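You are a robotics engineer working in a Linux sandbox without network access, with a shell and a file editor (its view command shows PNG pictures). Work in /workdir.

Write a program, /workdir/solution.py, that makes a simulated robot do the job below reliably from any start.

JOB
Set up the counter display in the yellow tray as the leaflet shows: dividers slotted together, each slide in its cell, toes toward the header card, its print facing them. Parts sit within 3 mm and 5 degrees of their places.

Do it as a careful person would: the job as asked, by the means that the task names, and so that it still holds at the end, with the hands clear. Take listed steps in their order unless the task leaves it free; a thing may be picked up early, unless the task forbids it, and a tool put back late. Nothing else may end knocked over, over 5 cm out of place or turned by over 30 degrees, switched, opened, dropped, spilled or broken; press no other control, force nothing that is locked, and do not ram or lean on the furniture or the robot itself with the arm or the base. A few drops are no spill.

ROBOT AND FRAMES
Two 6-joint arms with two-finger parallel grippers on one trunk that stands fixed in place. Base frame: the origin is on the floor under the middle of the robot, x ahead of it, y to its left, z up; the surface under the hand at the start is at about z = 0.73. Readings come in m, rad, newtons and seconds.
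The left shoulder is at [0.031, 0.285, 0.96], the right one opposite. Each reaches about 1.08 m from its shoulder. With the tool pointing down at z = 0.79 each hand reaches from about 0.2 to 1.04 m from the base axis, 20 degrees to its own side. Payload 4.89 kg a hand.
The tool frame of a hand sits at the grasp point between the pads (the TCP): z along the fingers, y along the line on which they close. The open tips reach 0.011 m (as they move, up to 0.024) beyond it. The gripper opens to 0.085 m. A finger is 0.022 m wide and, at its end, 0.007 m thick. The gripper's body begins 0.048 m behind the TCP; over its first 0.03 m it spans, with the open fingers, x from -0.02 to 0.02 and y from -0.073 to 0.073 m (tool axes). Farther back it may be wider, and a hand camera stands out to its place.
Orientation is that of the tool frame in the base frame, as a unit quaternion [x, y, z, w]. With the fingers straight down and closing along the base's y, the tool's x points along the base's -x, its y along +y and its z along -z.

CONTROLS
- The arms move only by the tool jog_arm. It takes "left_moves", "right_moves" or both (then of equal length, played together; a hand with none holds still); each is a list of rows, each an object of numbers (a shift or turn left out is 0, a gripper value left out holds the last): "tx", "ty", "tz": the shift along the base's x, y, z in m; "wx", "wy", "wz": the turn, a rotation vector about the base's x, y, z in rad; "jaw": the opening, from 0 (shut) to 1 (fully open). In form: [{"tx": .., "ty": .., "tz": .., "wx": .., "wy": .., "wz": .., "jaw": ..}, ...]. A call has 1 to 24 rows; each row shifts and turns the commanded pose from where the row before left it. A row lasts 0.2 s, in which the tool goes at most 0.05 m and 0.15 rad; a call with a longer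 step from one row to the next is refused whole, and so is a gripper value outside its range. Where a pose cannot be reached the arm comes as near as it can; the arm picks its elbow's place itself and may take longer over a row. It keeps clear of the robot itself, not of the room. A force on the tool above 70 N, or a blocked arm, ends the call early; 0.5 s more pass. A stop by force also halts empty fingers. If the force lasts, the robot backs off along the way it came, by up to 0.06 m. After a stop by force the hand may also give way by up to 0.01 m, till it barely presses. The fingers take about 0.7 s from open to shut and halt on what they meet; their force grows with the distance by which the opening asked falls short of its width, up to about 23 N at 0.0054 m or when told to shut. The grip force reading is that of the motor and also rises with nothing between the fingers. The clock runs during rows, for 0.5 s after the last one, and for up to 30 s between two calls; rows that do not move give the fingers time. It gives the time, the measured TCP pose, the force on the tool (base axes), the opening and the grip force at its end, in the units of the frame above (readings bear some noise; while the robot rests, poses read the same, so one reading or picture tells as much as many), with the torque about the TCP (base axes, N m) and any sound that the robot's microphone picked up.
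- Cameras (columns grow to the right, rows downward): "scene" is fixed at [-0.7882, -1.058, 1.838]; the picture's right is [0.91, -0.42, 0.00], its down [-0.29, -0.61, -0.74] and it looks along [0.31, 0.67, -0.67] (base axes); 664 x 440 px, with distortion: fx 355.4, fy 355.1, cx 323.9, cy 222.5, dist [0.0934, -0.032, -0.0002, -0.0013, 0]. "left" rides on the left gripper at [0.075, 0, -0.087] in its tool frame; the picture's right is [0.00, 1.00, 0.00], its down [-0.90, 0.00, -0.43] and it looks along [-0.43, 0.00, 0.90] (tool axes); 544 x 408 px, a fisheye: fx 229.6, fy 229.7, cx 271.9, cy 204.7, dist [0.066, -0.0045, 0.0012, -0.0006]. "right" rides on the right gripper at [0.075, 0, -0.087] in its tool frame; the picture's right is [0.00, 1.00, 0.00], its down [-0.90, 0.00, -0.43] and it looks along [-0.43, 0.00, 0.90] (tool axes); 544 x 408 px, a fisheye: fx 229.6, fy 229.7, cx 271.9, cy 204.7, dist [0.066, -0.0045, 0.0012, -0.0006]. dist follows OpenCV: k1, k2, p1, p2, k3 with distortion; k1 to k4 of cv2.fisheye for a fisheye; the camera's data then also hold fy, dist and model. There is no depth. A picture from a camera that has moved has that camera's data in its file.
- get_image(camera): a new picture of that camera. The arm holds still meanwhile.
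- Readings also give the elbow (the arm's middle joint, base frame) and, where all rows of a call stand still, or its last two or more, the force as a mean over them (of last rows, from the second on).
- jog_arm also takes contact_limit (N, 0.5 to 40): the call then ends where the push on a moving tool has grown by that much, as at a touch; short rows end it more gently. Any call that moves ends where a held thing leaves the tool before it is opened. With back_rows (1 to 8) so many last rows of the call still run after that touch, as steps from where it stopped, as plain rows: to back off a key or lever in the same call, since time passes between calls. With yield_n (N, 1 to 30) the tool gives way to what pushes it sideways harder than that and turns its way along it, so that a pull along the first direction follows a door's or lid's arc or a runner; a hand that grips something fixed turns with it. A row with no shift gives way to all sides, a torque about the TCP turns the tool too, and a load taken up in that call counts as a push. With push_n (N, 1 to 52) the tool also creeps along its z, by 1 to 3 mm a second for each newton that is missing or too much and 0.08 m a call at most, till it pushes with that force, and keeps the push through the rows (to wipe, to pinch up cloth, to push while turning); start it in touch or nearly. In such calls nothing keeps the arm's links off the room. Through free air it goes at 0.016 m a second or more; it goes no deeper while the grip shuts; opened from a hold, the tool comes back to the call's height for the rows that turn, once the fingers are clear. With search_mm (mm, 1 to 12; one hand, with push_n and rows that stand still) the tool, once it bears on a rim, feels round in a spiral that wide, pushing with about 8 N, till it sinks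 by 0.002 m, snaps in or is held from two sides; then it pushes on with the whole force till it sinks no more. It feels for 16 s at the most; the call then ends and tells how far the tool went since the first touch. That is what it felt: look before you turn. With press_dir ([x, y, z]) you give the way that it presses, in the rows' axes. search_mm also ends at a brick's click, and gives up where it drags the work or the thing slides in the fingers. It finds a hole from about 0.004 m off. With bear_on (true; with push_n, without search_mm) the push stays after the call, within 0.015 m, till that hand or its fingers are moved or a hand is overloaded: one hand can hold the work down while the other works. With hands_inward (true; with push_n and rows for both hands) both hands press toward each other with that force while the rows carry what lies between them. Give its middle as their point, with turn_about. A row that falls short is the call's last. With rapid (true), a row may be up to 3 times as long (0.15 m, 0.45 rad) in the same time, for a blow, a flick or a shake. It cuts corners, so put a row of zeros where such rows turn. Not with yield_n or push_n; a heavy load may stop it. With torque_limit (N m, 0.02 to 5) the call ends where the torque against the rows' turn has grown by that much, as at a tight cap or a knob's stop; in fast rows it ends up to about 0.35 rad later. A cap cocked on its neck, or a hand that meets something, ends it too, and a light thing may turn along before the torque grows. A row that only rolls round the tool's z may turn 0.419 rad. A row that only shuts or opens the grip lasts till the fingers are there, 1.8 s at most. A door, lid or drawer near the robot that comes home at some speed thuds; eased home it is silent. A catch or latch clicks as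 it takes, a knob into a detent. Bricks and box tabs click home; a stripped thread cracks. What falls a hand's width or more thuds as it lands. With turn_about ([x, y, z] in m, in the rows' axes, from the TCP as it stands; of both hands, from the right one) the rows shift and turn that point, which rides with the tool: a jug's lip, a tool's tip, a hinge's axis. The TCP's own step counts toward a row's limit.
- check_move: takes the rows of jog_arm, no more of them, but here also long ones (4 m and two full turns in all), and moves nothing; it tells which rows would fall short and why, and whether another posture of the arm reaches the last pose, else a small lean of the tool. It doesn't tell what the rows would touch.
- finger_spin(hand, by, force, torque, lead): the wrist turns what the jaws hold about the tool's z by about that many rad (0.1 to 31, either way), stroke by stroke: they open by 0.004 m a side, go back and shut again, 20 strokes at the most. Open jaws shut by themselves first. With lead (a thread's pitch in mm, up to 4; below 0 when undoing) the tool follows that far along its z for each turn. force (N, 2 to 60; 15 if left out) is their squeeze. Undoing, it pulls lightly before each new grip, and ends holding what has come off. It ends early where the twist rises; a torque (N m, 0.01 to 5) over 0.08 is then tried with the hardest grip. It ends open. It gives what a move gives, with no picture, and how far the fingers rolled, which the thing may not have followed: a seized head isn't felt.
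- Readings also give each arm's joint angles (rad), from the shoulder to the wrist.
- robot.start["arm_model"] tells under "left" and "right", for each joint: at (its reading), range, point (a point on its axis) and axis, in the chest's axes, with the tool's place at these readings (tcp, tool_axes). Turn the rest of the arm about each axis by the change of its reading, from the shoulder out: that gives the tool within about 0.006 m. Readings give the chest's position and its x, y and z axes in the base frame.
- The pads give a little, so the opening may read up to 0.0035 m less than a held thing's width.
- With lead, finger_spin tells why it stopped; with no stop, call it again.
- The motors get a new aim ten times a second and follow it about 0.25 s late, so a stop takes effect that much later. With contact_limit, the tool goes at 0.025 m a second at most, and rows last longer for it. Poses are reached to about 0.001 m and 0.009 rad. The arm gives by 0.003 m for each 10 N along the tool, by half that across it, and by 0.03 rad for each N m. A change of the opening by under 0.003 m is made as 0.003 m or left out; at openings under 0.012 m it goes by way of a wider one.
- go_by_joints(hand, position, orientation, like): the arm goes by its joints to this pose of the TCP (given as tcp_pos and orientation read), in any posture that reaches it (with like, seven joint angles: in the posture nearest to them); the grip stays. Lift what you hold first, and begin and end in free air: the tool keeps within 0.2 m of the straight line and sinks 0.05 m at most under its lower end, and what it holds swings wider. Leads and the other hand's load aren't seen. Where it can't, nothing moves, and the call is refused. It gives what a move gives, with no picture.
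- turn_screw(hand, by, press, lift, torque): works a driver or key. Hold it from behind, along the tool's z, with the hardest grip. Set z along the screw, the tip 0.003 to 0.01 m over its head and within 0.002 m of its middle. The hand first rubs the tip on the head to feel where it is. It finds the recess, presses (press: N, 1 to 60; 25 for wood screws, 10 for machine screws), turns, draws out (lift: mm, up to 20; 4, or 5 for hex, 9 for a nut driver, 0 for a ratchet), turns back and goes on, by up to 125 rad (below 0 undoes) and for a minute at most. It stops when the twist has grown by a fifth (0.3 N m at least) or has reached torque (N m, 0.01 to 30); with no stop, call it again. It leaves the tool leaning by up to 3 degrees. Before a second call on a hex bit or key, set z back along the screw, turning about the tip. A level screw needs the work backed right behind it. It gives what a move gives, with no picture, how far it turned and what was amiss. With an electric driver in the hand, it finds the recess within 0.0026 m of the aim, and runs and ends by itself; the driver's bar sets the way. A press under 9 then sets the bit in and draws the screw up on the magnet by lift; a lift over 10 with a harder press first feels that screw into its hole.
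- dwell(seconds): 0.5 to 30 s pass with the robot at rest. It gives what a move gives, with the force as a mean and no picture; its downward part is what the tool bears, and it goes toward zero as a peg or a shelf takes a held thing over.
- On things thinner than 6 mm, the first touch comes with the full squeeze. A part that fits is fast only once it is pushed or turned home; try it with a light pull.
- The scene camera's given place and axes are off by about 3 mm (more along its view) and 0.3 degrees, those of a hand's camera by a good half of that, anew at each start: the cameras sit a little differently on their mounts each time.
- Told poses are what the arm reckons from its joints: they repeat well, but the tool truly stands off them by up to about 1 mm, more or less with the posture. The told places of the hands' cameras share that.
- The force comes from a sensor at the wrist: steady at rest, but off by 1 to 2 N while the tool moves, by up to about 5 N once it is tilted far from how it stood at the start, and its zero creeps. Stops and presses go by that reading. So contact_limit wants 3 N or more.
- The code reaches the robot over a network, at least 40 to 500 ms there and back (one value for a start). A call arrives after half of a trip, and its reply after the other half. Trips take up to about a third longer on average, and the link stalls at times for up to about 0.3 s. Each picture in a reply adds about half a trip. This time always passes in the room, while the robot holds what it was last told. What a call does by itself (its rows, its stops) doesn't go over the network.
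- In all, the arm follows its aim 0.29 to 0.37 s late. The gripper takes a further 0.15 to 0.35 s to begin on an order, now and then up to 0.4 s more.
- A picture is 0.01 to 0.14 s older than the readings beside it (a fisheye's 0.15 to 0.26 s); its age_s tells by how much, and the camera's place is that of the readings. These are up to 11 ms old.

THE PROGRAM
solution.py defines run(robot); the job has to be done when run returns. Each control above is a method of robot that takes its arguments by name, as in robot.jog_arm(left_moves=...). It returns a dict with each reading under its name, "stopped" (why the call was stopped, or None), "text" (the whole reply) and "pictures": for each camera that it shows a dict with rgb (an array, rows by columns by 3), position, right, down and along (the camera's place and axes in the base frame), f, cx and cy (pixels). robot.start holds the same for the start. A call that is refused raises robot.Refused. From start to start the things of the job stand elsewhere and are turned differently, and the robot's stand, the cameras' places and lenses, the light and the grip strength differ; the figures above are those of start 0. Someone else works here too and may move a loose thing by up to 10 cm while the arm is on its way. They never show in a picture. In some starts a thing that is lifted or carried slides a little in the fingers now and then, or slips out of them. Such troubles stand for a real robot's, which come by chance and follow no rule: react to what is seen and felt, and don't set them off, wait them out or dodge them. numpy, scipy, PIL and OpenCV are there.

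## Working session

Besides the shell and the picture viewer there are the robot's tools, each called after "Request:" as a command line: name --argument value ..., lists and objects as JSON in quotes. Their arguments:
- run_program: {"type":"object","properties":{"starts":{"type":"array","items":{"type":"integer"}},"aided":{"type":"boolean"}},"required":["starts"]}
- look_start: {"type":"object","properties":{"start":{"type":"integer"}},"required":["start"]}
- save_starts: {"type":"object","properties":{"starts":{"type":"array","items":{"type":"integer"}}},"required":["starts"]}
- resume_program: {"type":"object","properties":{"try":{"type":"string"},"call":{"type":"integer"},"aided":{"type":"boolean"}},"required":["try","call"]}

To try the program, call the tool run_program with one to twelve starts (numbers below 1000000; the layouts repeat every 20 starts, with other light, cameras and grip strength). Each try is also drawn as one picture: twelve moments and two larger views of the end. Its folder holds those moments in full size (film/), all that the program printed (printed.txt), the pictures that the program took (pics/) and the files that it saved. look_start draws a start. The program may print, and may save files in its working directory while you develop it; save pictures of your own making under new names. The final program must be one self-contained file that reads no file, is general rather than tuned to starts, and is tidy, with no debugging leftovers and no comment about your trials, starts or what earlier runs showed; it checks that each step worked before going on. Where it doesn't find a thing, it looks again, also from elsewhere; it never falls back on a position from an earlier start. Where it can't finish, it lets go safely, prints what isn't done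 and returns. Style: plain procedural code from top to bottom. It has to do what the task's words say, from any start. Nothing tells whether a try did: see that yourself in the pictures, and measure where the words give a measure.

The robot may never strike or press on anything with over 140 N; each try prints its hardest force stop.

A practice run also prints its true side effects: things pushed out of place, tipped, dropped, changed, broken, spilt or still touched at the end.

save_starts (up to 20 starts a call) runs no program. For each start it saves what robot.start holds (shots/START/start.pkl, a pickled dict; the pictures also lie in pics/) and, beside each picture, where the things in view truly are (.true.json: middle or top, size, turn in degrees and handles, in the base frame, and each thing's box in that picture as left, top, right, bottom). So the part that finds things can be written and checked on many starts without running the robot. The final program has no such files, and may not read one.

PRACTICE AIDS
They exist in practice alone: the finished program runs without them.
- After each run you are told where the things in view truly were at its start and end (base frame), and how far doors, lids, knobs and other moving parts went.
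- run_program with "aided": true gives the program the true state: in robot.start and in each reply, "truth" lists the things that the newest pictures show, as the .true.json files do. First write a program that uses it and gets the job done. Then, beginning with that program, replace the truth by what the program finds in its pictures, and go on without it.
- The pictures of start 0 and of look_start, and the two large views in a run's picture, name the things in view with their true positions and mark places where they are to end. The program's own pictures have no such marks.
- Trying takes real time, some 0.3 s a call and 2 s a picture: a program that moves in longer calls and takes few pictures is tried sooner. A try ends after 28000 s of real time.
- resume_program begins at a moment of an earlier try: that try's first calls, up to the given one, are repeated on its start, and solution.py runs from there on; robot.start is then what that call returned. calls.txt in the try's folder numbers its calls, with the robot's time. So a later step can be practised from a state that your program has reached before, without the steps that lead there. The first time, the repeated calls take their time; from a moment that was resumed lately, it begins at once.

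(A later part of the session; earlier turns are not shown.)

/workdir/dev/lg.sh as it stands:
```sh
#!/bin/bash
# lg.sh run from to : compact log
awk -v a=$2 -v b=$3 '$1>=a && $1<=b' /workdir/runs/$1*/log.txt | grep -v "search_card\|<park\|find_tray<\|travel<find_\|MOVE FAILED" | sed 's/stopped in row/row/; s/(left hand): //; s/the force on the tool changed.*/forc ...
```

Request:
run_program --starts '[300,301,302,303,304,306,307,312,314,315,316,317]' --aided true

```text
start 300: the program ran to its end; ended at 759 s after 327 calls; force stops 0; side effects: none; picture: runs/023_start300/film.png
truly, at the start (base frame, m): display tray middle [0.579, 0.034, 0.756], turned -88.0 degrees; three-slot divider middle [0.572, 0.358, 0.755], turned 18.0 degrees; one-slot divider middle [0.56, 0.394, 0.755], turned 18.0 degrees; one-slot divider middle [0.583, 0.322, 0.755], turned 18.0 degrees; one-slot divider middle [0.595, 0.286, 0.755], turned 18.0 degrees; header card middle [0.549, 0.427, 0.805], turned 18.0 degrees; blue slide middle [0.676, -0.242, 0.752], turned -93.0 degrees; blue slide middle [0.483, -0.337, 0.752], turned -92.0 degrees; pink slide middle [0.65, -0.419, 0.752], turned -90.0 degrees; pink slide middle [0.486, -0.161, 0.752], turned -85.0 degrees; orange slide middle [0.472, -0.417, 0.752], turned -86.0 degrees; orange slide middle [0.67, -0.158, 0.752], turned -87.0 degrees; green slide middle [0.494, -0.244, 0.752], turned -88.0 degrees; green slide middle [0.672, -0.325, 0.752], turned -84.0 degrees; card stand middle [0.572, 0.358, 0.741], turned -72.0 degrees; leaflet middle [0.896, -0.149, 0.863], turned -81.0 degrees
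truly, at the end (base frame, m): display tray middle [0.578, 0.034, 0.756], turned -87.0 degrees; three-slot divider middle [0.575, 0.034, 0.751], turned -87.0 degrees; one-slot divider middle [0.572, 0.101, 0.751], turned 3.0 degrees; one-slot divider middle [0.575, 0.034, 0.751], turned 3.0 degrees; one-slot divider middle [0.579, -0.032, 0.751], turned 3.0 degrees; header card middle [0.724, 0.042, 0.801], turned -87.0 degrees; blue slide middle [0.643, 0.139, 0.756], turned -87.0 degrees; blue slide middle [0.646, 0.071, 0.756], turned -87.0 degrees; pink slide middle [0.65, 0.005, 0.756], turned -87.0 degrees; pink slide middle [0.653, -0.063, 0.756], turned -87.0 degrees; orange slide middle [0.497, 0.131, 0.756], turned -87.0 degrees; orange slide middle [0.501, 0.064, 0.756], turned -87.0 degrees; green slide middle [0.503, -0.003, 0.756], turned -87.0 degrees; green slide middle [0.507, -0.07, 0.756], turned -86.0 degrees; yellow sole layer middle [0.505, 0.594, 0.745], turned -90.0 degrees; card stand middle [0.572, 0.358, 0.741], turned -72.0 degrees
174 Trying again: the right fingers did not get hold.
327 END real 994 s, sim 759 s, calls 327, looks 83

start 301: the program ran to its end; ended at 951 s after 386 calls; force stops 0; side effects: none; picture: runs/023_start301/film.png
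truly, at the start (base frame, m): display tray middle [0.672, 0.055, 0.756], turned -91.0 degrees; three-slot divider middle [0.757, 0.321, 0.755], turned -5.0 degrees; one-slot divider middle [0.76, 0.359, 0.755], turned -5.0 degrees; one-slot divider middle [0.753, 0.283, 0.755], turned -5.0 degrees; one-slot divider middle [0.75, 0.245, 0.755], turned -5.0 degrees; header card middle [0.763, 0.393, 0.805], turned -5.0 degrees; blue slide middle [0.805, -0.243, 0.752], turned -95.0 degrees; blue slide middle [0.577, -0.318, 0.752], turned -93.0 degrees; pink slide middle [0.898, -0.375, 0.752], turned -82.0 degrees; pink slide middle [0.575, -0.16, 0.752], turned -83.0 degrees; orange slide middle [0.571, -0.393, 0.752], turned -92.0 degrees; orange slide middle [0.794, -0.156, 0.752], turned -97.0 degrees; green slide middle [0.6, -0.242, 0.752], turned -93.0 degrees; green slide middle [0.728, -0.328, 0.752], turned -92.0 degrees; card stand middle [0.757, 0.321, 0.741], turned -95.0 degrees
truly, at the end (base frame, m): display tray middle [0.671, 0.053, 0.756], turned -91.0 degrees; three-slot divider middle [0.669, 0.053, 0.751], turned -91.0 degrees; one-slot divider middle [0.67, 0.12, 0.751], turned -1.0 degrees; one-slot divider middle [0.669, 0.053, 0.751], turned -1.0 degrees; one-slot divider middle [0.667, -0.014, 0.751], turned -1.0 degrees; header card middle [0.819, 0.049, 0.801], turned -91.0 degrees; blue slide middle [0.745, 0.153, 0.756], turned -92.0 degrees; blue slide middle [0.743, 0.086, 0.756], turned -91.0 degrees; pink slide middle [0.742, 0.018, 0.756], turned -90.0 degrees; pink slide middle [0.74, -0.05, 0.756], turned -91.0 degrees; orange slide middle [0.597, 0.155, 0.756], turned -91.0 degrees; orange slide middle [0.596, 0.087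, 0.756], turned -90.0 degrees; green slide middle [0.595, 0.02, 0.756], turned -93.0 degrees; green slide middle [0.594, -0.045, 0.756], turned -90.0 degrees; yellow sole layer middle [0.605, 0.594, 0.745], turned -90.0 degrees; black sole layer middle [0.605, 0.682, 0.745], turned -90.0 degrees
222 Trying again: the right hand did not get to its place (stopped in row 14 (right hand): the held thing left the tool; the commanded pose is now the measured one).
281 Trying again: the right hand did not get to its place (stopped in row 5 (right hand): the held thing left the tool; the commanded pose is now the measured one).
300 Trying again: the right hand did not get to its place (stopped in row 9 (right hand): the held thing left the tool; the commanded pose is now the measured one).
386 END real 1203 s, sim 950 s, calls 386, looks 101

start 302: the program ran to its end; ended at 841 s after 354 calls; force stops 0; side effects: none; picture: runs/023_start302/film.png
truly, at the start (base frame, m): display tray middle [0.775, -0.012, 0.756], turned -91.0 degrees; three-slot divider middle [0.796, 0.304, 0.755], turned 27.0 degrees; one-slot divider middle [0.779, 0.337, 0.755], turned 27.0 degrees; one-slot divider middle [0.814, 0.27, 0.755], turned 27.0 degrees; one-slot divider middle [0.831, 0.236, 0.755], turned 27.0 degrees; header card middle [0.763, 0.368, 0.805], turned 27.0 degrees; blue slide middle [0.86, -0.285, 0.752], turned -88.0 degrees; blue slide middle [0.675, -0.372, 0.752], turned -84.0 degrees; pink slide middle [0.867, -0.465, 0.752], turned -97.0 degrees; pink slide middle [0.707, -0.202, 0.752], turned -88.0 degrees; orange slide middle [0.702, -0.476, 0.752], turned -103.0 degrees; orange slide middle [0.912, -0.207, 0.752], turned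 -90.0 degrees; green slide middle [0.69, -0.286, 0.752], turned -95.0 degrees; green slide middle [0.903, -0.376, 0.752], turned -80.0 degrees
truly, at the end (base frame, m): display tray middle [0.77, -0.011, 0.756], turned -90.0 degrees; three-slot divider middle [0.768, -0.01, 0.751], turned -90.0 degrees; one-slot divider middle [0.767, 0.057, 0.751], turned 0.0 degrees; one-slot divider middle [0.767, -0.011, 0.751], turned 0.0 degrees; one-slot divider middle [0.767, -0.077, 0.751], turned 0.0 degrees; header card middle [0.918, -0.01, 0.801], turned -90.0 degrees; blue slide middle [0.839, 0.09, 0.756], turned -89.0 degrees; blue slide middle [0.841, 0.024, 0.756], turned -89.0 degrees; pink slide middle [0.84, -0.043, 0.756], turned -89.0 degrees; pink slide middle [0.841, -0.11, 0.756], turned -88.0 degrees; orange slide middle [0.694, 0.09, 0.756], turned -89.0 degrees; orange slide middle [0.695, 0.023, 0.756], turned -89.0 degrees; green slide middle [0.695, -0.044, 0.756], turned -89.0 degrees; green slide middle [0.695, -0.11, 0.756], turned -89.0 degrees; yellow sole layer middle [0.705, 0.544, 0.745], turned -90.0 degrees; black sole layer middle [0.705, 0.632, 0.745], turned -90.0 degrees
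173 Trying again: the right fingers did not get hold.
288 Trying again: the slide did not enter its cell.
354 END real 1038 s, sim 841 s, calls 354, looks 92

start 303: the program ran to its end; ended at 697 s after 315 calls; force stops 0; side effects: none; picture: runs/023_start303/film.png
truly, at the start (base frame, m): display tray middle [0.673, -0.068, 0.756], turned -89.0 degrees; three-slot divider middle [0.811, 0.217, 0.755], turned 14.0 degrees; one-slot divider middle [0.802, 0.253, 0.755], turned 14.0 degrees; one-slot divider middle [0.82, 0.18, 0.755], turned 14.0 degrees; one-slot divider middle [0.829, 0.143, 0.755], turned 14.0 degrees; header card middle [0.794, 0.287, 0.805], turned 14.0 degrees; blue slide middle [0.786, -0.336, 0.752], turned -85.0 degrees; blue slide middle [0.588, -0.421, 0.752], turned -96.0 degrees; pink slide middle [0.838, -0.524, 0.752], turned -90.0 degrees; pink slide middle [0.599, -0.263, 0.752], turned -84.0 degrees; orange slide middle [0.574, -0.516, 0.752], turned -95.0 degrees; orange slide middle [0.769, -0.256, 0.752], turned -93.0 degrees; green slide middle [0.609, -0.342, 0.752], turned -88.0 degrees; green slide middle [0.805, -0.416, 0.752], turned -86.0 degrees; card stand middle [0.811, 0.217, 0.741], turned -76.0 degrees; yellow sole layer middle [0.605, 0.494, 0.745], turned -90.0 degrees
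truly, at the end (base frame, m): display tray middle [0.669, -0.066, 0.756], turned -90.0 degrees; three-slot divider middle [0.667, -0.066, 0.751], turned -90.0 degrees; one-slot divider middle [0.667, 0.001, 0.751], turned 0.0 degrees; one-slot divider middle [0.667, -0.066, 0.751], turned 0.0 degrees; one-slot divider middle [0.667, -0.133, 0.751], turned 0.0 degrees; header card middle [0.817, -0.066, 0.801], turned -90.0 degrees; blue slide middle [0.739, 0.035, 0.756], turned -89.0 degrees; blue slide middle [0.741, -0.032, 0.756], turned -89.0 degrees; pink slide middle [0.74, -0.099, 0.756], turned -89.0 degrees; pink slide middle [0.739, -0.166, 0.756], turned -89.0 degrees; orange slide middle [0.593, 0.035, 0.756], turned -90.0 degrees; orange slide middle [0.593, -0.032, 0.756], turned -89.0 degrees; green slide middle [0.594, -0.1, 0.756], turned -89.0 degrees; green slide middle [0.594, -0.167, 0.756], turned -89.0 degrees; yellow sole layer middle [0.605, 0.494, 0.745], turned -90.0 degrees; black sole layer middle [0.605, 0.582, 0.745], turned -90.0 degrees
315 END real 879 s, sim 697 s, calls 315, looks 78

start 304: the program ran to its end; ended at 669 s after 301 calls; force stops 0; side effects: none; picture: runs/023_start304/film.png
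truly, at the start (base frame, m): display tray middle [0.582, 0.162, 0.756], turned -93.0 degrees; three-slot divider middle [0.658, 0.462, 0.755], turned 24.0 degrees; one-slot divider middle [0.643, 0.497, 0.755], turned 24.0 degrees; one-slot divider middle [0.674, 0.428, 0.755], turned 24.0 degrees; one-slot divider middle [0.69, 0.393, 0.755], turned 24.0 degrees; header card middle [0.628, 0.529, 0.805], turned 24.0 degrees; blue slide middle [0.675, -0.126, 0.752], turned -85.0 degrees; blue slide middle [0.488, -0.224, 0.752], turned -86.0 degrees; pink slide middle [0.707, -0.313, 0.752], turned -104.0 degrees; pink slide middle [0.479, -0.047, 0.752], turned -76.0 degrees; orange slide middle [0.536, -0.33, 0.752], turned -99.0 degrees; orange slide middle [0.664, -0.04, 0.752], turned -92.0 degrees; green slide middle [0.493, -0.145, 0.752], turned -85.0 degrees; green slide middle [0.668, -0.224, 0.752], turned -89.0 degrees; card stand middle [0.658, 0.462, 0.741], turned -66.0 degrees; leaflet middle [0.883, 0.025, 0.863], turned -87.0 degrees
truly, at the end (base frame, m): display tray middle [0.582, 0.162, 0.756], turned -93.0 degrees; three-slot divider middle [0.58, 0.162, 0.751], turned -93.0 degrees; one-slot divider middle [0.583, 0.229, 0.751], turned -3.0 degrees; one-slot divider middle [0.579, 0.162, 0.751], turned -3.0 degrees; one-slot divider middle [0.576, 0.096, 0.751], turned -3.0 degrees; header card middle [0.73, 0.155, 0.801], turned -93.0 degrees; blue slide middle [0.659, 0.259, 0.756], turned -93.0 degrees; blue slide middle [0.655, 0.192, 0.756], turned -93.0 degrees; pink slide middle [0.652, 0.126, 0.756], turned -93.0 degrees; pink slide middle [0.649, 0.058, 0.756], turned -92.0 degrees; orange slide middle [0.512, 0.266,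 0.756], turned -93.0 degrees; orange slide middle [0.508, 0.199, 0.756], turned -92.0 degrees; green slide middle [0.505, 0.132, 0.756], turned -93.0 degrees; green slide middle [0.502, 0.066, 0.756], turned -93.0 degrees; card stand middle [0.659, 0.461, 0.741], turned -66.0 degrees; yellow sole layer middle [0.505, 0.694, 0.745], turned -90.0 degrees
301 END real 851 s, sim 669 s, calls 301, looks 76

start 306: the program ran to its end; ended at 846 s after 346 calls; force stops 0; side effects: none; picture: runs/023_start306/film.png
truly, at the start (base frame, m): display tray middle [0.773, 0.041, 0.756], turned -85.0 degrees; three-slot divider middle [0.762, 0.364, 0.755], turned -7.0 degrees; one-slot divider middle [0.767, 0.402, 0.755], turned -7.0 degrees; one-slot divider middle [0.757, 0.326, 0.755], turned -7.0 degrees; one-slot divider middle [0.752, 0.289, 0.755], turned -7.0 degrees; header card middle [0.771, 0.436, 0.805], turned -7.0 degrees; blue slide middle [0.857, -0.246, 0.752], turned -84.0 degrees; blue slide middle [0.684, -0.322, 0.752], turned -84.0 degrees; pink slide middle [0.915, -0.448, 0.752], turned 83.0 degrees; pink slide middle [0.696, -0.157, 0.752], turned -87.0 degrees; orange slide middle [0.697, -0.408, 0.752], turned -85.0 degrees; orange slide middle [0.87, -0.158, 0.752], turned -87.0 degrees; green slide middle [0.696, -0.234, 0.752], turned -88.0 degrees; green slide middle [0.858, -0.347, 0.752], turned -90.0 degrees; card stand middle [0.762, 0.364, 0.741], turned -97.0 degrees
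truly, at the end (base frame, m): display tray middle [0.71, -0.064, 0.756], turned -111.0 degrees; three-slot divider middle [0.708, -0.063, 0.751], turned -111.0 degrees; one-slot divider middle [0.731, 0.0, 0.751], turned -21.0 degrees; one-slot divider middle [0.708, -0.063, 0.751], turned -21.0 degrees; one-slot divider middle [0.684, -0.125, 0.751], turned -21.0 degrees; header card middle [0.849, -0.115, 0.801], turned -111.0 degrees; blue slide middle [0.812, 0.005, 0.756], turned -110.0 degrees; blue slide middle [0.788, -0.057, 0.756], turned -110.0 degrees; pink slide middle [0.765, -0.12, 0.756], turned -110.0 degrees; pink slide middle [0.74, -0.183, 0.756], turned -111.0 degrees; orange slide middle [0.675, 0.058, 0.756], turned -110.0 degrees; orange slide middle [0.651, -0.007, 0.756], turned -112.0 degrees; green slide middle [0.628, -0.068, 0.756], turned -110.0 degrees; green slide middle [0.605, -0.131, 0.756], turned -110.0 degrees; yellow sole layer middle [0.705, 0.594, 0.745], turned -90.0 degrees; card stand middle [0.762, 0.363, 0.741], turned -97.0 degrees
123 Trying again: the tray is not where it was.
346 END real 1112 s, sim 845 s, calls 346, looks 87

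start 307: the program ran to its end; ended at 813 s after 324 calls; force stops 0; side effects: none; picture: runs/023_start307/film.png
truly, at the start (base frame, m): display tray middle [0.705, 0.001, 0.756], turned -82.0 degrees; three-slot divider middle [0.695, 0.291, 0.755], turned 8.0 degrees; one-slot divider middle [0.69, 0.329, 0.755], turned 8.0 degrees; one-slot divider middle [0.701, 0.254, 0.755], turned 8.0 degrees; one-slot divider middle [0.706, 0.216, 0.755], turned 8.0 degrees; header card middle [0.686, 0.364, 0.805], turned 8.0 degrees; blue slide middle [0.79, -0.298, 0.752], turned -89.0 degrees; blue slide middle [0.617, -0.377, 0.752], turned -89.0 degrees; pink slide middle [0.794, -0.468, 0.752], turned 80.0 degrees; pink slide middle [0.597, -0.202, 0.752], turned -88.0 degrees; orange slide middle [0.602, -0.472, 0.752], turned -95.0 degrees; orange slide middle [0.755, -0.209, 0.752], turned -94.0 degrees; green slide middle [0.592, -0.286, 0.752], turned -95.0 degrees; green slide middle [0.801, -0.371, 0.752], turned -91.0 degrees; card stand middle [0.695, 0.291, 0.741], turned -82.0 degrees
truly, at the end (base frame, m): display tray middle [0.704, 0.0, 0.756], turned -83.0 degrees; three-slot divider middle [0.701, 0.0, 0.751], turned -83.0 degrees; one-slot divider middle [0.692, 0.067, 0.751], turned 7.0 degrees; one-slot divider middle [0.701, 0.0, 0.751], turned 7.0 degrees; one-slot divider middle [0.71, -0.067, 0.751], turned 7.0 degrees; header card middle [0.852, 0.021, 0.801], turned -83.0 degrees; blue slide middle [0.761, 0.11, 0.756], turned -82.0 degrees; blue slide middle [0.769, 0.043, 0.756], turned -82.0 degrees; pink slide middle [0.778, -0.023, 0.756], turned -82.0 degrees; pink slide middle [0.787, -0.09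, 0.756], turned -82.0 degrees; orange slide middle [0.616, 0.091, 0.756], turned -82.0 degrees; orange slide middle [0.624, 0.025, 0.756], turned -82.0 degrees; green slide middle [0.633, -0.042, 0.756], turned -82.0 degrees; green slide middle [0.643, -0.11, 0.756], turned -83.0 degrees; yellow sole layer middle [0.605, 0.544, 0.745], turned -90.0 degrees; black sole layer middle [0.605, 0.632, 0.745], turned -90.0 degrees
324 END real 998 s, sim 812 s, calls 324, looks 78

start 312: the program ran to its end; ended at 893 s after 364 calls; force stops 0; side effects: none; picture: runs/023_start312/film.png
truly, at the start (base frame, m): display tray middle [0.74, 0.089, 0.756], turned -92.0 degrees; three-slot divider middle [0.756, 0.371, 0.755], turned 6.0 degrees; one-slot divider middle [0.752, 0.408, 0.755], turned 6.0 degrees; one-slot divider middle [0.76, 0.333, 0.755], turned 6.0 degrees; one-slot divider middle [0.764, 0.295, 0.755], turned 6.0 degrees; header card middle [0.749, 0.443, 0.805], turned 6.0 degrees; blue slide middle [0.759, -0.197, 0.752], turned -90.0 degrees; blue slide middle [0.587, -0.284, 0.752], turned -94.0 degrees; pink slide middle [0.792, -0.363, 0.752], turned -87.0 degrees; pink slide middle [0.589, -0.103, 0.752], turned -92.0 degrees; orange slide middle [0.633, -0.395, 0.752], turned -92.0 degrees; orange slide middle [0.782, -0.117, 0.752], turned -92.0 degrees; green slide middle [0.576, -0.198, 0.752], turned -96.0 degrees; green slide middle [0.831, -0.282, 0.752], turned 97.0 degrees; card stand middle [0.756, 0.371, 0.741], turned -84.0 degrees
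truly, at the end (base frame, m): display tray middle [0.723, 0.088, 0.756], turned -91.0 degrees; three-slot divider middle [0.721, 0.089, 0.751], turned -91.0 degrees; one-slot divider middle [0.736, 0.256, 0.743], turned 4.0 degrees; one-slot divider middle [0.721, 0.088, 0.751], turned -1.0 degrees; one-slot divider middle [0.722, 0.155, 0.751], turned -1.0 degrees; header card middle [0.872, 0.085, 0.801], turned -91.0 degrees; blue slide middle [0.796, 0.188, 0.756], turned -93.0 degrees; blue slide middle [0.795, 0.121, 0.756], turned -91.0 degrees; pink slide middle [0.794, 0.053, 0.756], turned -91.0 degrees; pink slide middle [0.793, -0.014, 0.756], turned -91.0 degrees; orange slide middle [0.651, 0.191, 0.756], turned -91.0 degrees; orange slide middle [0.65, 0.124, 0.756], turned -91.0 degrees; green slide middle [0.648, 0.056, 0.756], turned -91.0 degrees; green slide middle [0.646, -0.009, 0.756], turned -90.0 degrees; yellow sole layer middle [0.605, 0.644, 0.745], turned -90.0 degrees; black sole layer middle [0.605, 0.732, 0.745], turned -90.0 degrees
113 Trying again: the left hand did not get to its place (stopped in row 9 (left hand): the held thing left the tool; the commanded pose is now the measured one).
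213 Trying again: the right hand did not get to its place (stopped in row 10 (right hand): the held thing left the tool; the commanded pose is now the measured one).
283 Trying again: the right hand did not get to its place (stopped in row 12 (right hand): the held thing left the tool; the commanded pose is now the measured one).
364 END real 1076 s, sim 893 s, calls 364, looks 94

start 314: the program ran to its end; ended at 726 s after 277 calls; force stops 0; side effects: none; picture: runs/023_start314/film.png
truly, at the start (base frame, m): display tray middle [0.687, 0.132, 0.756], turned -88.0 degrees; three-slot divider middle [0.683, 0.425, 0.755], turned 3.0 degrees; one-slot divider middle [0.681, 0.463, 0.755], turned 3.0 degrees; one-slot divider middle [0.685, 0.387, 0.755], turned 3.0 degrees; one-slot divider middle [0.687, 0.349, 0.755], turned 3.0 degrees; header card middle [0.679, 0.498, 0.805], turned 3.0 degrees; blue slide middle [0.776, -0.145, 0.752], turned -93.0 degrees; blue slide middle [0.615, -0.236, 0.752], turned 93.0 degrees; pink slide middle [0.775, -0.323, 0.752], turned -73.0 degrees; pink slide middle [0.6, -0.058, 0.752], turned -88.0 degrees; orange slide middle [0.599, -0.334, 0.752], turned -96.0 degrees; orange slide middle [0.765, -0.064, 0.752], turned -88.0 degrees; green slide middle [0.588, -0.134, 0.752], turned -93.0 degrees; green slide middle [0.772, -0.223, 0.752], turned -86.0 degrees; card stand middle [0.683, 0.425, 0.741], turned -87.0 degrees; leaflet middle [1.014, -0.084, 0.863], turned -106.0 degrees
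truly, at the end (base frame, m): display tray middle [0.685, 0.131, 0.756], turned -88.0 degrees; three-slot divider middle [0.683, 0.13, 0.751], turned -88.0 degrees; one-slot divider middle [0.681, 0.197, 0.751], turned 2.0 degrees; one-slot divider middle [0.683, 0.13, 0.751], turned 2.0 degrees; one-slot divider middle [0.686, 0.064, 0.751], turned 2.0 degrees; header card middle [0.679, 0.495, 0.805], turned 3.0 degrees; blue slide middle [0.753, 0.232, 0.756], turned -88.0 degrees; blue slide middle [0.756, 0.167, 0.756], turned -87.0 degrees; pink slide middle [0.758, 0.1, 0.756], turned -87.0 degrees; pink slide middle [0.76, 0.032, 0.756], turned -87.0 degrees; orange slide middle [0.607, 0.228, 0.756], turned -87.0 degrees; orange slide middle [0.765, -0.064, 0.752], turned -88.0 degrees; green slide middle [0.588, -0.134, 0.752], turned -93.0 degrees; green slide middle [0.772, -0.223, 0.752], turned -86.0 degrees; card stand middle [0.683, 0.423, 0.741], turned -87.0 degrees; yellow sole layer middle [0.605, 0.694, 0.745], turned -90.0 degrees
220 Trying again: the orange slide is not where it was.
228 Trying again: the orange slide is not where it was.
236 Trying again: the orange slide is not where it was.
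244 Trying again: the right hand did not get to its place (out of reach).
252 Trying again: the orange slide is not where it was.
260 Trying again: the orange slide is not where it was.
268 Trying again: the orange slide is not where it was.
276 Stopped: the orange slide is not where it was. Not done: the orange slides, the green slides, checking the slides, the header card, putting the tray back, the last check.
277 END real 882 s, sim 726 s, calls 277, looks 77

start 315: the program ran to its end; ended at 706 s after 305 calls; force stops 0; side effects: none; picture: runs/023_start315/film.png
truly, at the start (base frame, m): display tray middle [0.669, -0.058, 0.756], turned -86.0 degrees; three-slot divider middle [0.754, 0.234, 0.755], turned 16.0 degrees; one-slot divider middle [0.743, 0.271, 0.755], turned 16.0 degrees; one-slot divider middle [0.764, 0.198, 0.755], turned 16.0 degrees; one-slot divider middle [0.775, 0.161, 0.755], turned 16.0 degrees; header card middle [0.734, 0.304, 0.805], turned 16.0 degrees; blue slide middle [0.798, -0.367, 0.752], turned -87.0 degrees; blue slide middle [0.605, -0.431, 0.752], turned -93.0 degrees; pink slide middle [0.878, -0.554, 0.752], turned 79.0 degrees; pink slide middle [0.6, -0.258, 0.752], turned -88.0 degrees; orange slide middle [0.57, -0.534, 0.752], turned -93.0 degrees; orange slide middle [0.797, -0.26, 0.752], turned -88.0 degrees; green slide middle [0.636, -0.354, 0.752], turned -90.0 degrees; green slide middle [0.787, -0.461, 0.752], turned -84.0 degrees; card stand middle [0.754, 0.234, 0.741], turned -74.0 degrees
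truly, at the end (base frame, m): display tray middle [0.663, -0.056, 0.756], turned -87.0 degrees; three-slot divider middle [0.661, -0.056, 0.751], turned -87.0 degrees; one-slot divider middle [0.657, 0.01, 0.751], turned 3.0 degrees; one-slot divider middle [0.661, -0.056, 0.751], turned 3.0 degrees; one-slot divider middle [0.664, -0.123, 0.751], turned 3.0 degrees; header card middle [0.811, -0.049, 0.801], turned -87.0 degrees; blue slide middle [0.729, 0.048, 0.756], turned -86.0 degrees; blue slide middle [0.733, -0.019, 0.756], turned -86.0 degrees; pink slide middle [0.736, -0.086, 0.756], turned -86.0 degrees; pink slide middle [0.741, -0.152, 0.756], turned -86.0 degrees; orange slide middle [0.584, 0.04, 0.756], turned -87.0 degrees; orange slide middle [0.588, -0.026, 0.756], turned -87.0 degrees; green slide middle [0.591, -0.093, 0.756], turned -87.0 degrees; green slide middle [0.594, -0.16, 0.756], turned -86.0 degrees; yellow sole layer middle [0.605, 0.494, 0.745], turned -90.0 degrees; black sole layer middle [0.605, 0.582, 0.745], turned -90.0 degrees
305 END real 893 s, sim 705 s, calls 305, looks 76

start 316: the program ran to its end; ended at 868 s after 339 calls; force stops 0; side effects: none; picture: runs/023_start316/film.png
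truly, at the start (base frame, m): display tray middle [0.758, 0.082, 0.756], turned -92.0 degrees; three-slot divider middle [0.725, 0.372, 0.755], turned 15.0 degrees; one-slot divider middle [0.715, 0.409, 0.755], turned 15.0 degrees; one-slot divider middle [0.735, 0.336, 0.755], turned 15.0 degrees; one-slot divider middle [0.745, 0.299, 0.755], turned 15.0 degrees; header card middle [0.706, 0.443, 0.805], turned 15.0 degrees; blue slide middle [0.913, -0.189, 0.752], turned -84.0 degrees; blue slide middle [0.651, -0.272, 0.752], turned -75.0 degrees; pink slide middle [0.806, -0.361, 0.752], turned -89.0 degrees; pink slide middle [0.65, -0.108, 0.752], turned -88.0 degrees; orange slide middle [0.625, -0.374, 0.752], turned -102.0 degrees; orange slide middle [0.827, -0.106, 0.752], turned -89.0 degrees; green slide middle [0.631, -0.181, 0.752], turned 89.0 degrees; green slide middle [0.813, -0.282, 0.752], turned -82.0 degrees; card stand middle [0.725, 0.372, 0.741], turned -75.0 degrees
truly, at the end (base frame, m): display tray middle [0.756, 0.08, 0.756], turned -92.0 degrees; three-slot divider middle [0.754, 0.08, 0.751], turned -92.0 degrees; one-slot divider middle [0.756, 0.147, 0.751], turned -2.0 degrees; one-slot divider middle [0.753, 0.081, 0.751], turned -2.0 degrees; one-slot divider middle [0.751, 0.013, 0.751], turned -2.0 degrees; header card middle [0.904, 0.074, 0.801], turned -92.0 degrees; blue slide middle [0.829, 0.179, 0.756], turned -92.0 degrees; blue slide middle [0.827, 0.111, 0.756], turned -92.0 degrees; pink slide middle [0.825, 0.044, 0.756], turned -92.0 degrees; pink slide middle [0.821, -0.023, 0.756], turned -91.0 degrees; orange slide middle [0.684, 0.184, 0.756], turned -92.0 degrees; orange slide middle [0.681,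 0.117, 0.756], turned -92.0 degrees; green slide middle [0.679, 0.049, 0.756], turned -92.0 degrees; green slide middle [0.675, -0.017, 0.756], turned -92.0 degrees; yellow sole layer middle [0.655, 0.644, 0.745], turned -90.0 degrees; card stand middle [0.725, 0.373, 0.741], turned -75.0 degrees
339 END real 1052 s, sim 868 s, calls 339, looks 83

start 317: the program ran to its end; ended at 858 s after 361 calls; force stops 0; side effects: none; picture: runs/023_start317/film.png
truly, at the start (base frame, m): display tray middle [0.84, 0.006, 0.756], turned -89.0 degrees; three-slot divider middle [0.77, 0.31, 0.755], turned -18.0 degrees; one-slot divider middle [0.781, 0.346, 0.755], turned -18.0 degrees; one-slot divider middle [0.758, 0.274, 0.755], turned -18.0 degrees; one-slot divider middle [0.747, 0.238, 0.755], turned -18.0 degrees; header card middle [0.792, 0.38, 0.805], turned -18.0 degrees; blue slide middle [0.92, -0.295, 0.752], turned -92.0 degrees; blue slide middle [0.717, -0.379, 0.752], turned -93.0 degrees; pink slide middle [0.966, -0.482, 0.752], turned -91.0 degrees; pink slide middle [0.701, -0.203, 0.752], turned -92.0 degrees; orange slide middle [0.72, -0.464, 0.752], turned -91.0 degrees; orange slide middle [0.934, -0.217, 0.752], turned -88.0 degrees; green slide middle [0.7, -0.296, 0.752], turned -95.0 degrees; green slide middle [0.892, -0.375, 0.752], turned -91.0 degrees; card stand middle [0.77, 0.31, 0.741], turned -108.0 degrees; yellow sole layer middle [0.705, 0.544, 0.745], turned -90.0 degrees
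truly, at the end (base frame, m): display tray middle [0.839, 0.005, 0.756], turned -88.0 degrees; three-slot divider middle [0.836, 0.005, 0.751], turned -88.0 degrees; one-slot divider middle [0.834, 0.073, 0.751], turned 2.0 degrees; one-slot divider middle [0.836, 0.006, 0.751], turned 2.0 degrees; one-slot divider middle [0.838, -0.062, 0.751], turned 1.0 degrees; header card middle [0.987, 0.009, 0.801], turned -88.0 degrees; blue slide middle [0.904, 0.11, 0.756], turned -87.0 degrees; blue slide middle [0.907, 0.041, 0.756], turned -87.0 degrees; pink slide middle [0.909, -0.026, 0.756], turned -89.0 degrees; pink slide middle [0.91, -0.094, 0.756], turned -88.0 degrees; orange slide middle [0.759, 0.104, 0.756], turned -88.0 degrees; orange slide middle [0.762, 0.037, 0.756], turned -88.0 degrees; green slide middle [0.765, -0.031, 0.756], turned -88.0 degrees; green slide middle [0.765, -0.098, 0.756], turned -88.0 degrees; yellow sole layer middle [0.705, 0.544, 0.745], turned -90.0 degrees; black sole layer middle [0.705, 0.632, 0.745], turned -90.0 degrees
318 Trying again: the pink right slide is not seen in its place.
324 Trying again: the pink right slide is not seen in its place.
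330 Trying again: the pink right slide is not seen in its place.
336 Trying again: the pink right slide is not seen in its place.
342 Trying again: the pink right slide is not seen in its place.
348 Trying again: the pink right slide is not seen in its place.
354 Trying again: the pink right slide is not seen in its place.
360 Stopped: the pink right slide is not seen in its place. Not done: the last check.
361 END real 1046 s, sim 858 s, calls 361, looks 94
```

```bash
cd /workdir; echo 312; dev/lg.sh 023_start312 100 135 190; echo; echo 314; dev/lg.sh 023_start314 213 246 170
```

```text
312
100  244 let_go: l [697.9 89.2 834.1] h-1.7 F[-0.4, -0.2, 0.0] w14.0 g0.1 
101  244 insert_card: LOOK right one-slo[0.72, 0.089, 0.751] y-2 t0
101  244 insert_card: tray [721.6 89.6 730.0] y-1.7 sh1.00
101  244 insert_card: SEATED True
102  249 === 6 set_card ('long', array([[ 1.   ,  0.   ,  0.   , -0.002],
104  254 find_stand: LOOK left 
104  254 find_stand: found [757.3 367.9 730.0] y5.8
105  261 travel: l [613.1 390.9 920.1] h6.1 F[-1.5, 0.5, -0.7] w15.6 g0.0 
106  261 take_from_stand: LOOK left 
106  261 see_stand: fit [757.5 368.2 730.0] y5.9 sh1.00
107  264 take_from_stand: l [614.5 391.6 820.0] h5.6 F[-1.8, 0.6, -0.8] w15.6 g0.1 
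108  264 take_from_stand: LOOK left 
108  264 see_stand: fit [758.2 368.0 730.0] y5.8 sh0.98
109  266 take_from_stand: l [615.6 391.4 809.6] h6.2 F[-1.8, 0.6, -0.6] w15.6 g0.1 
110  269 feel: l [615.2 391.8 780.5] h5.6 F[-1.5, 0.2, -0.8] w15.6 g0.2 
111  271 grasp: l [615.2 391.9 780.5] h5.7 F[-1.4, 0.5, -1.0] w2.7 g18.3 
112  273 lift_card: l [614.2 391.6 839.9] h5.6 F[-2.1, 0.5, -1.3] w2.7 g18.1 
113  275 insert_card: l [592.5 154.7 840.2] h5.9 F[-1.6, 0.8, -0.9] w0.0 g18.5 STOP row 9 the held thing left the tool
113  275 PRINT Trying again: the left hand did not get to its place (row 9 the held thing left the tool
119  295 find_fallen_card: LOOK left 
121  297 find_fallen_card: LOOK left 
123  300 find_fallen_card: LOOK left 
123  300 find_fallen_card: CARD [712.3 25.4 752.8] y-1.6 p-0.1 r15.8
124  309 travel: l [678.7 21.0 921.0] h-1.7 F[-0.5, 0.2, 0.2] w17.9 g0.1 
126  316 take_fallen_card: l [679.0 20.7 808.1] h-1.7 F[-0.5, 0.2, 0.4] w17.9 g0.1 
127  320 feel: l [679.4 21.9 774.0] h-1.7 F[-0.9, 0.0, 0.6] w17.9 g0.0 
128  322 grasp: l [679.4 21.9 774.1] h-1.3 F[-0.5, 0.4, 0.7] w3.1 g18.4 
129  325 take_fallen_card: l [679.3 21.9 793.3] h-1.3 F[-0.5, -0.2, -0.1] w2.7 g18.2 
130  325 take_fallen_card: LOOK left one-slo[0.718, 0.021, 0.77] y-1 t0 header [0.749, 0.44, 0.805] y6 t4
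130  325 take_fallen_card: tray [722.2 87.4 730.0] y-1.5 sh1.00
131  327 lift_card: l [679.2 22.6 837.0] h-1.3 F[-0.6, -0.2, -0.3] w2.7 g18.1 
132  329 insert_card: l [688.3 88.4 836.4] h-1.3 F[-0.6, -0.5, 0.5] w2.7 g18.2 
133  331 insert_card: l [689.4 155.5 830.5] h-1.7 F[-0.7, -0.2, 0.6] w2.7 g17.8 
134  331 insert_card: LOOK left one-slo[0.728, 0.155, 0.807] y-2 t0
134  331 see_tray: tray [722.2 87.6 730.0] y-1.5 sh0.99
135  337 travel: r [747.5 -11.4 927.9] h98.6 F[-2.8, -0.2, 2.6] w85.0 g0.0 

314
213  529 set_jaws: r [621.4 225.2 776.6] h-87.9 F[0.0, 1.5, 0.0] w62.4 g0.1 
214  531 let_go: r [621.3 225.4 816.4] h-87.9 F[-0.7, 1.7, -0.9] w62.4 g0.0 
215  533 travel: r [609.3 197.0 813.3] h-88.4 F[0.2, 1.5, -0.1] w85.2 g0.1 
216  533 look_down_on: LOOK right orange [0.607, 0.228, 0.756] y-87 t0
216  533 see_tray: tray [686.7 130.3 730.0] y1.7 sh0.93
216  533 settle_slide: fit [608.0 227.8 734.0] y2.0 sh0.96 intray [-75.8 99.9 4.0] y0.3
216  533 read_foot: WORD L0.89 R0.49
218  539 find_slide: LOOK right 
218  539 find_slide: orange [306.2 -687.4 730.0] y26.3
219  544 travel: r [319.1 -715.1 808.6] h-63.6 F[0.0, 1.4, -1.2] w85.2 g0.1 
220  544 look_down_on: LOOK right 
220  544 read_slide: fit [303.9 -684.8 730.0] y24.5 sh0.03 intray [-407.3 -803.2 0.0] y22.8
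220  544 PRINT Trying again: the orange slide is not where it was.
226  565 find_slide: LOOK right 
226  565 find_slide: orange [306.4 -687.5 730.0] y26.2
227  570 travel: r [319.9 -714.8 808.9] h-64.1 F[0.0, 1.1, 0.0] w85.2 g0.1 
228  570 look_down_on: LOOK right 
228  570 read_slide: fit [306.1 -686.9 730.0] y25.9 sh0.02 intray [-405.1 -805.4 0.0] y24.2
228  570 PRINT Trying again: the orange slide is not where it was.
234  590 find_slide: LOOK right 
234  590 find_slide: orange [305.0 -688.1 730.0] y26.2
235  595 travel: r [318.5 -715.3 808.6] h-63.8 F[-0.4, 1.2, 0.4] w85.2 g0.1 
236  595 look_down_on: LOOK right 
236  595 read_slide: fit [303.1 -684.3 730.0] y24.2 sh0.03 intray [-408.1 -802.6 0.0] y22.5
236  595 PRINT Trying again: the orange slide is not where it was.
242  614 find_slide: LOOK right 
242  614 find_slide: orange [293.6 -693.8 730.0] y-144.0
244  623 travel: r [316.3 -647.9 841.3] h106.6 F[-1.7, 1.3, 1.4] w85.2 g0.1 
244  623 PRINT Trying again: the right hand did not get to its place (out of reach).
```

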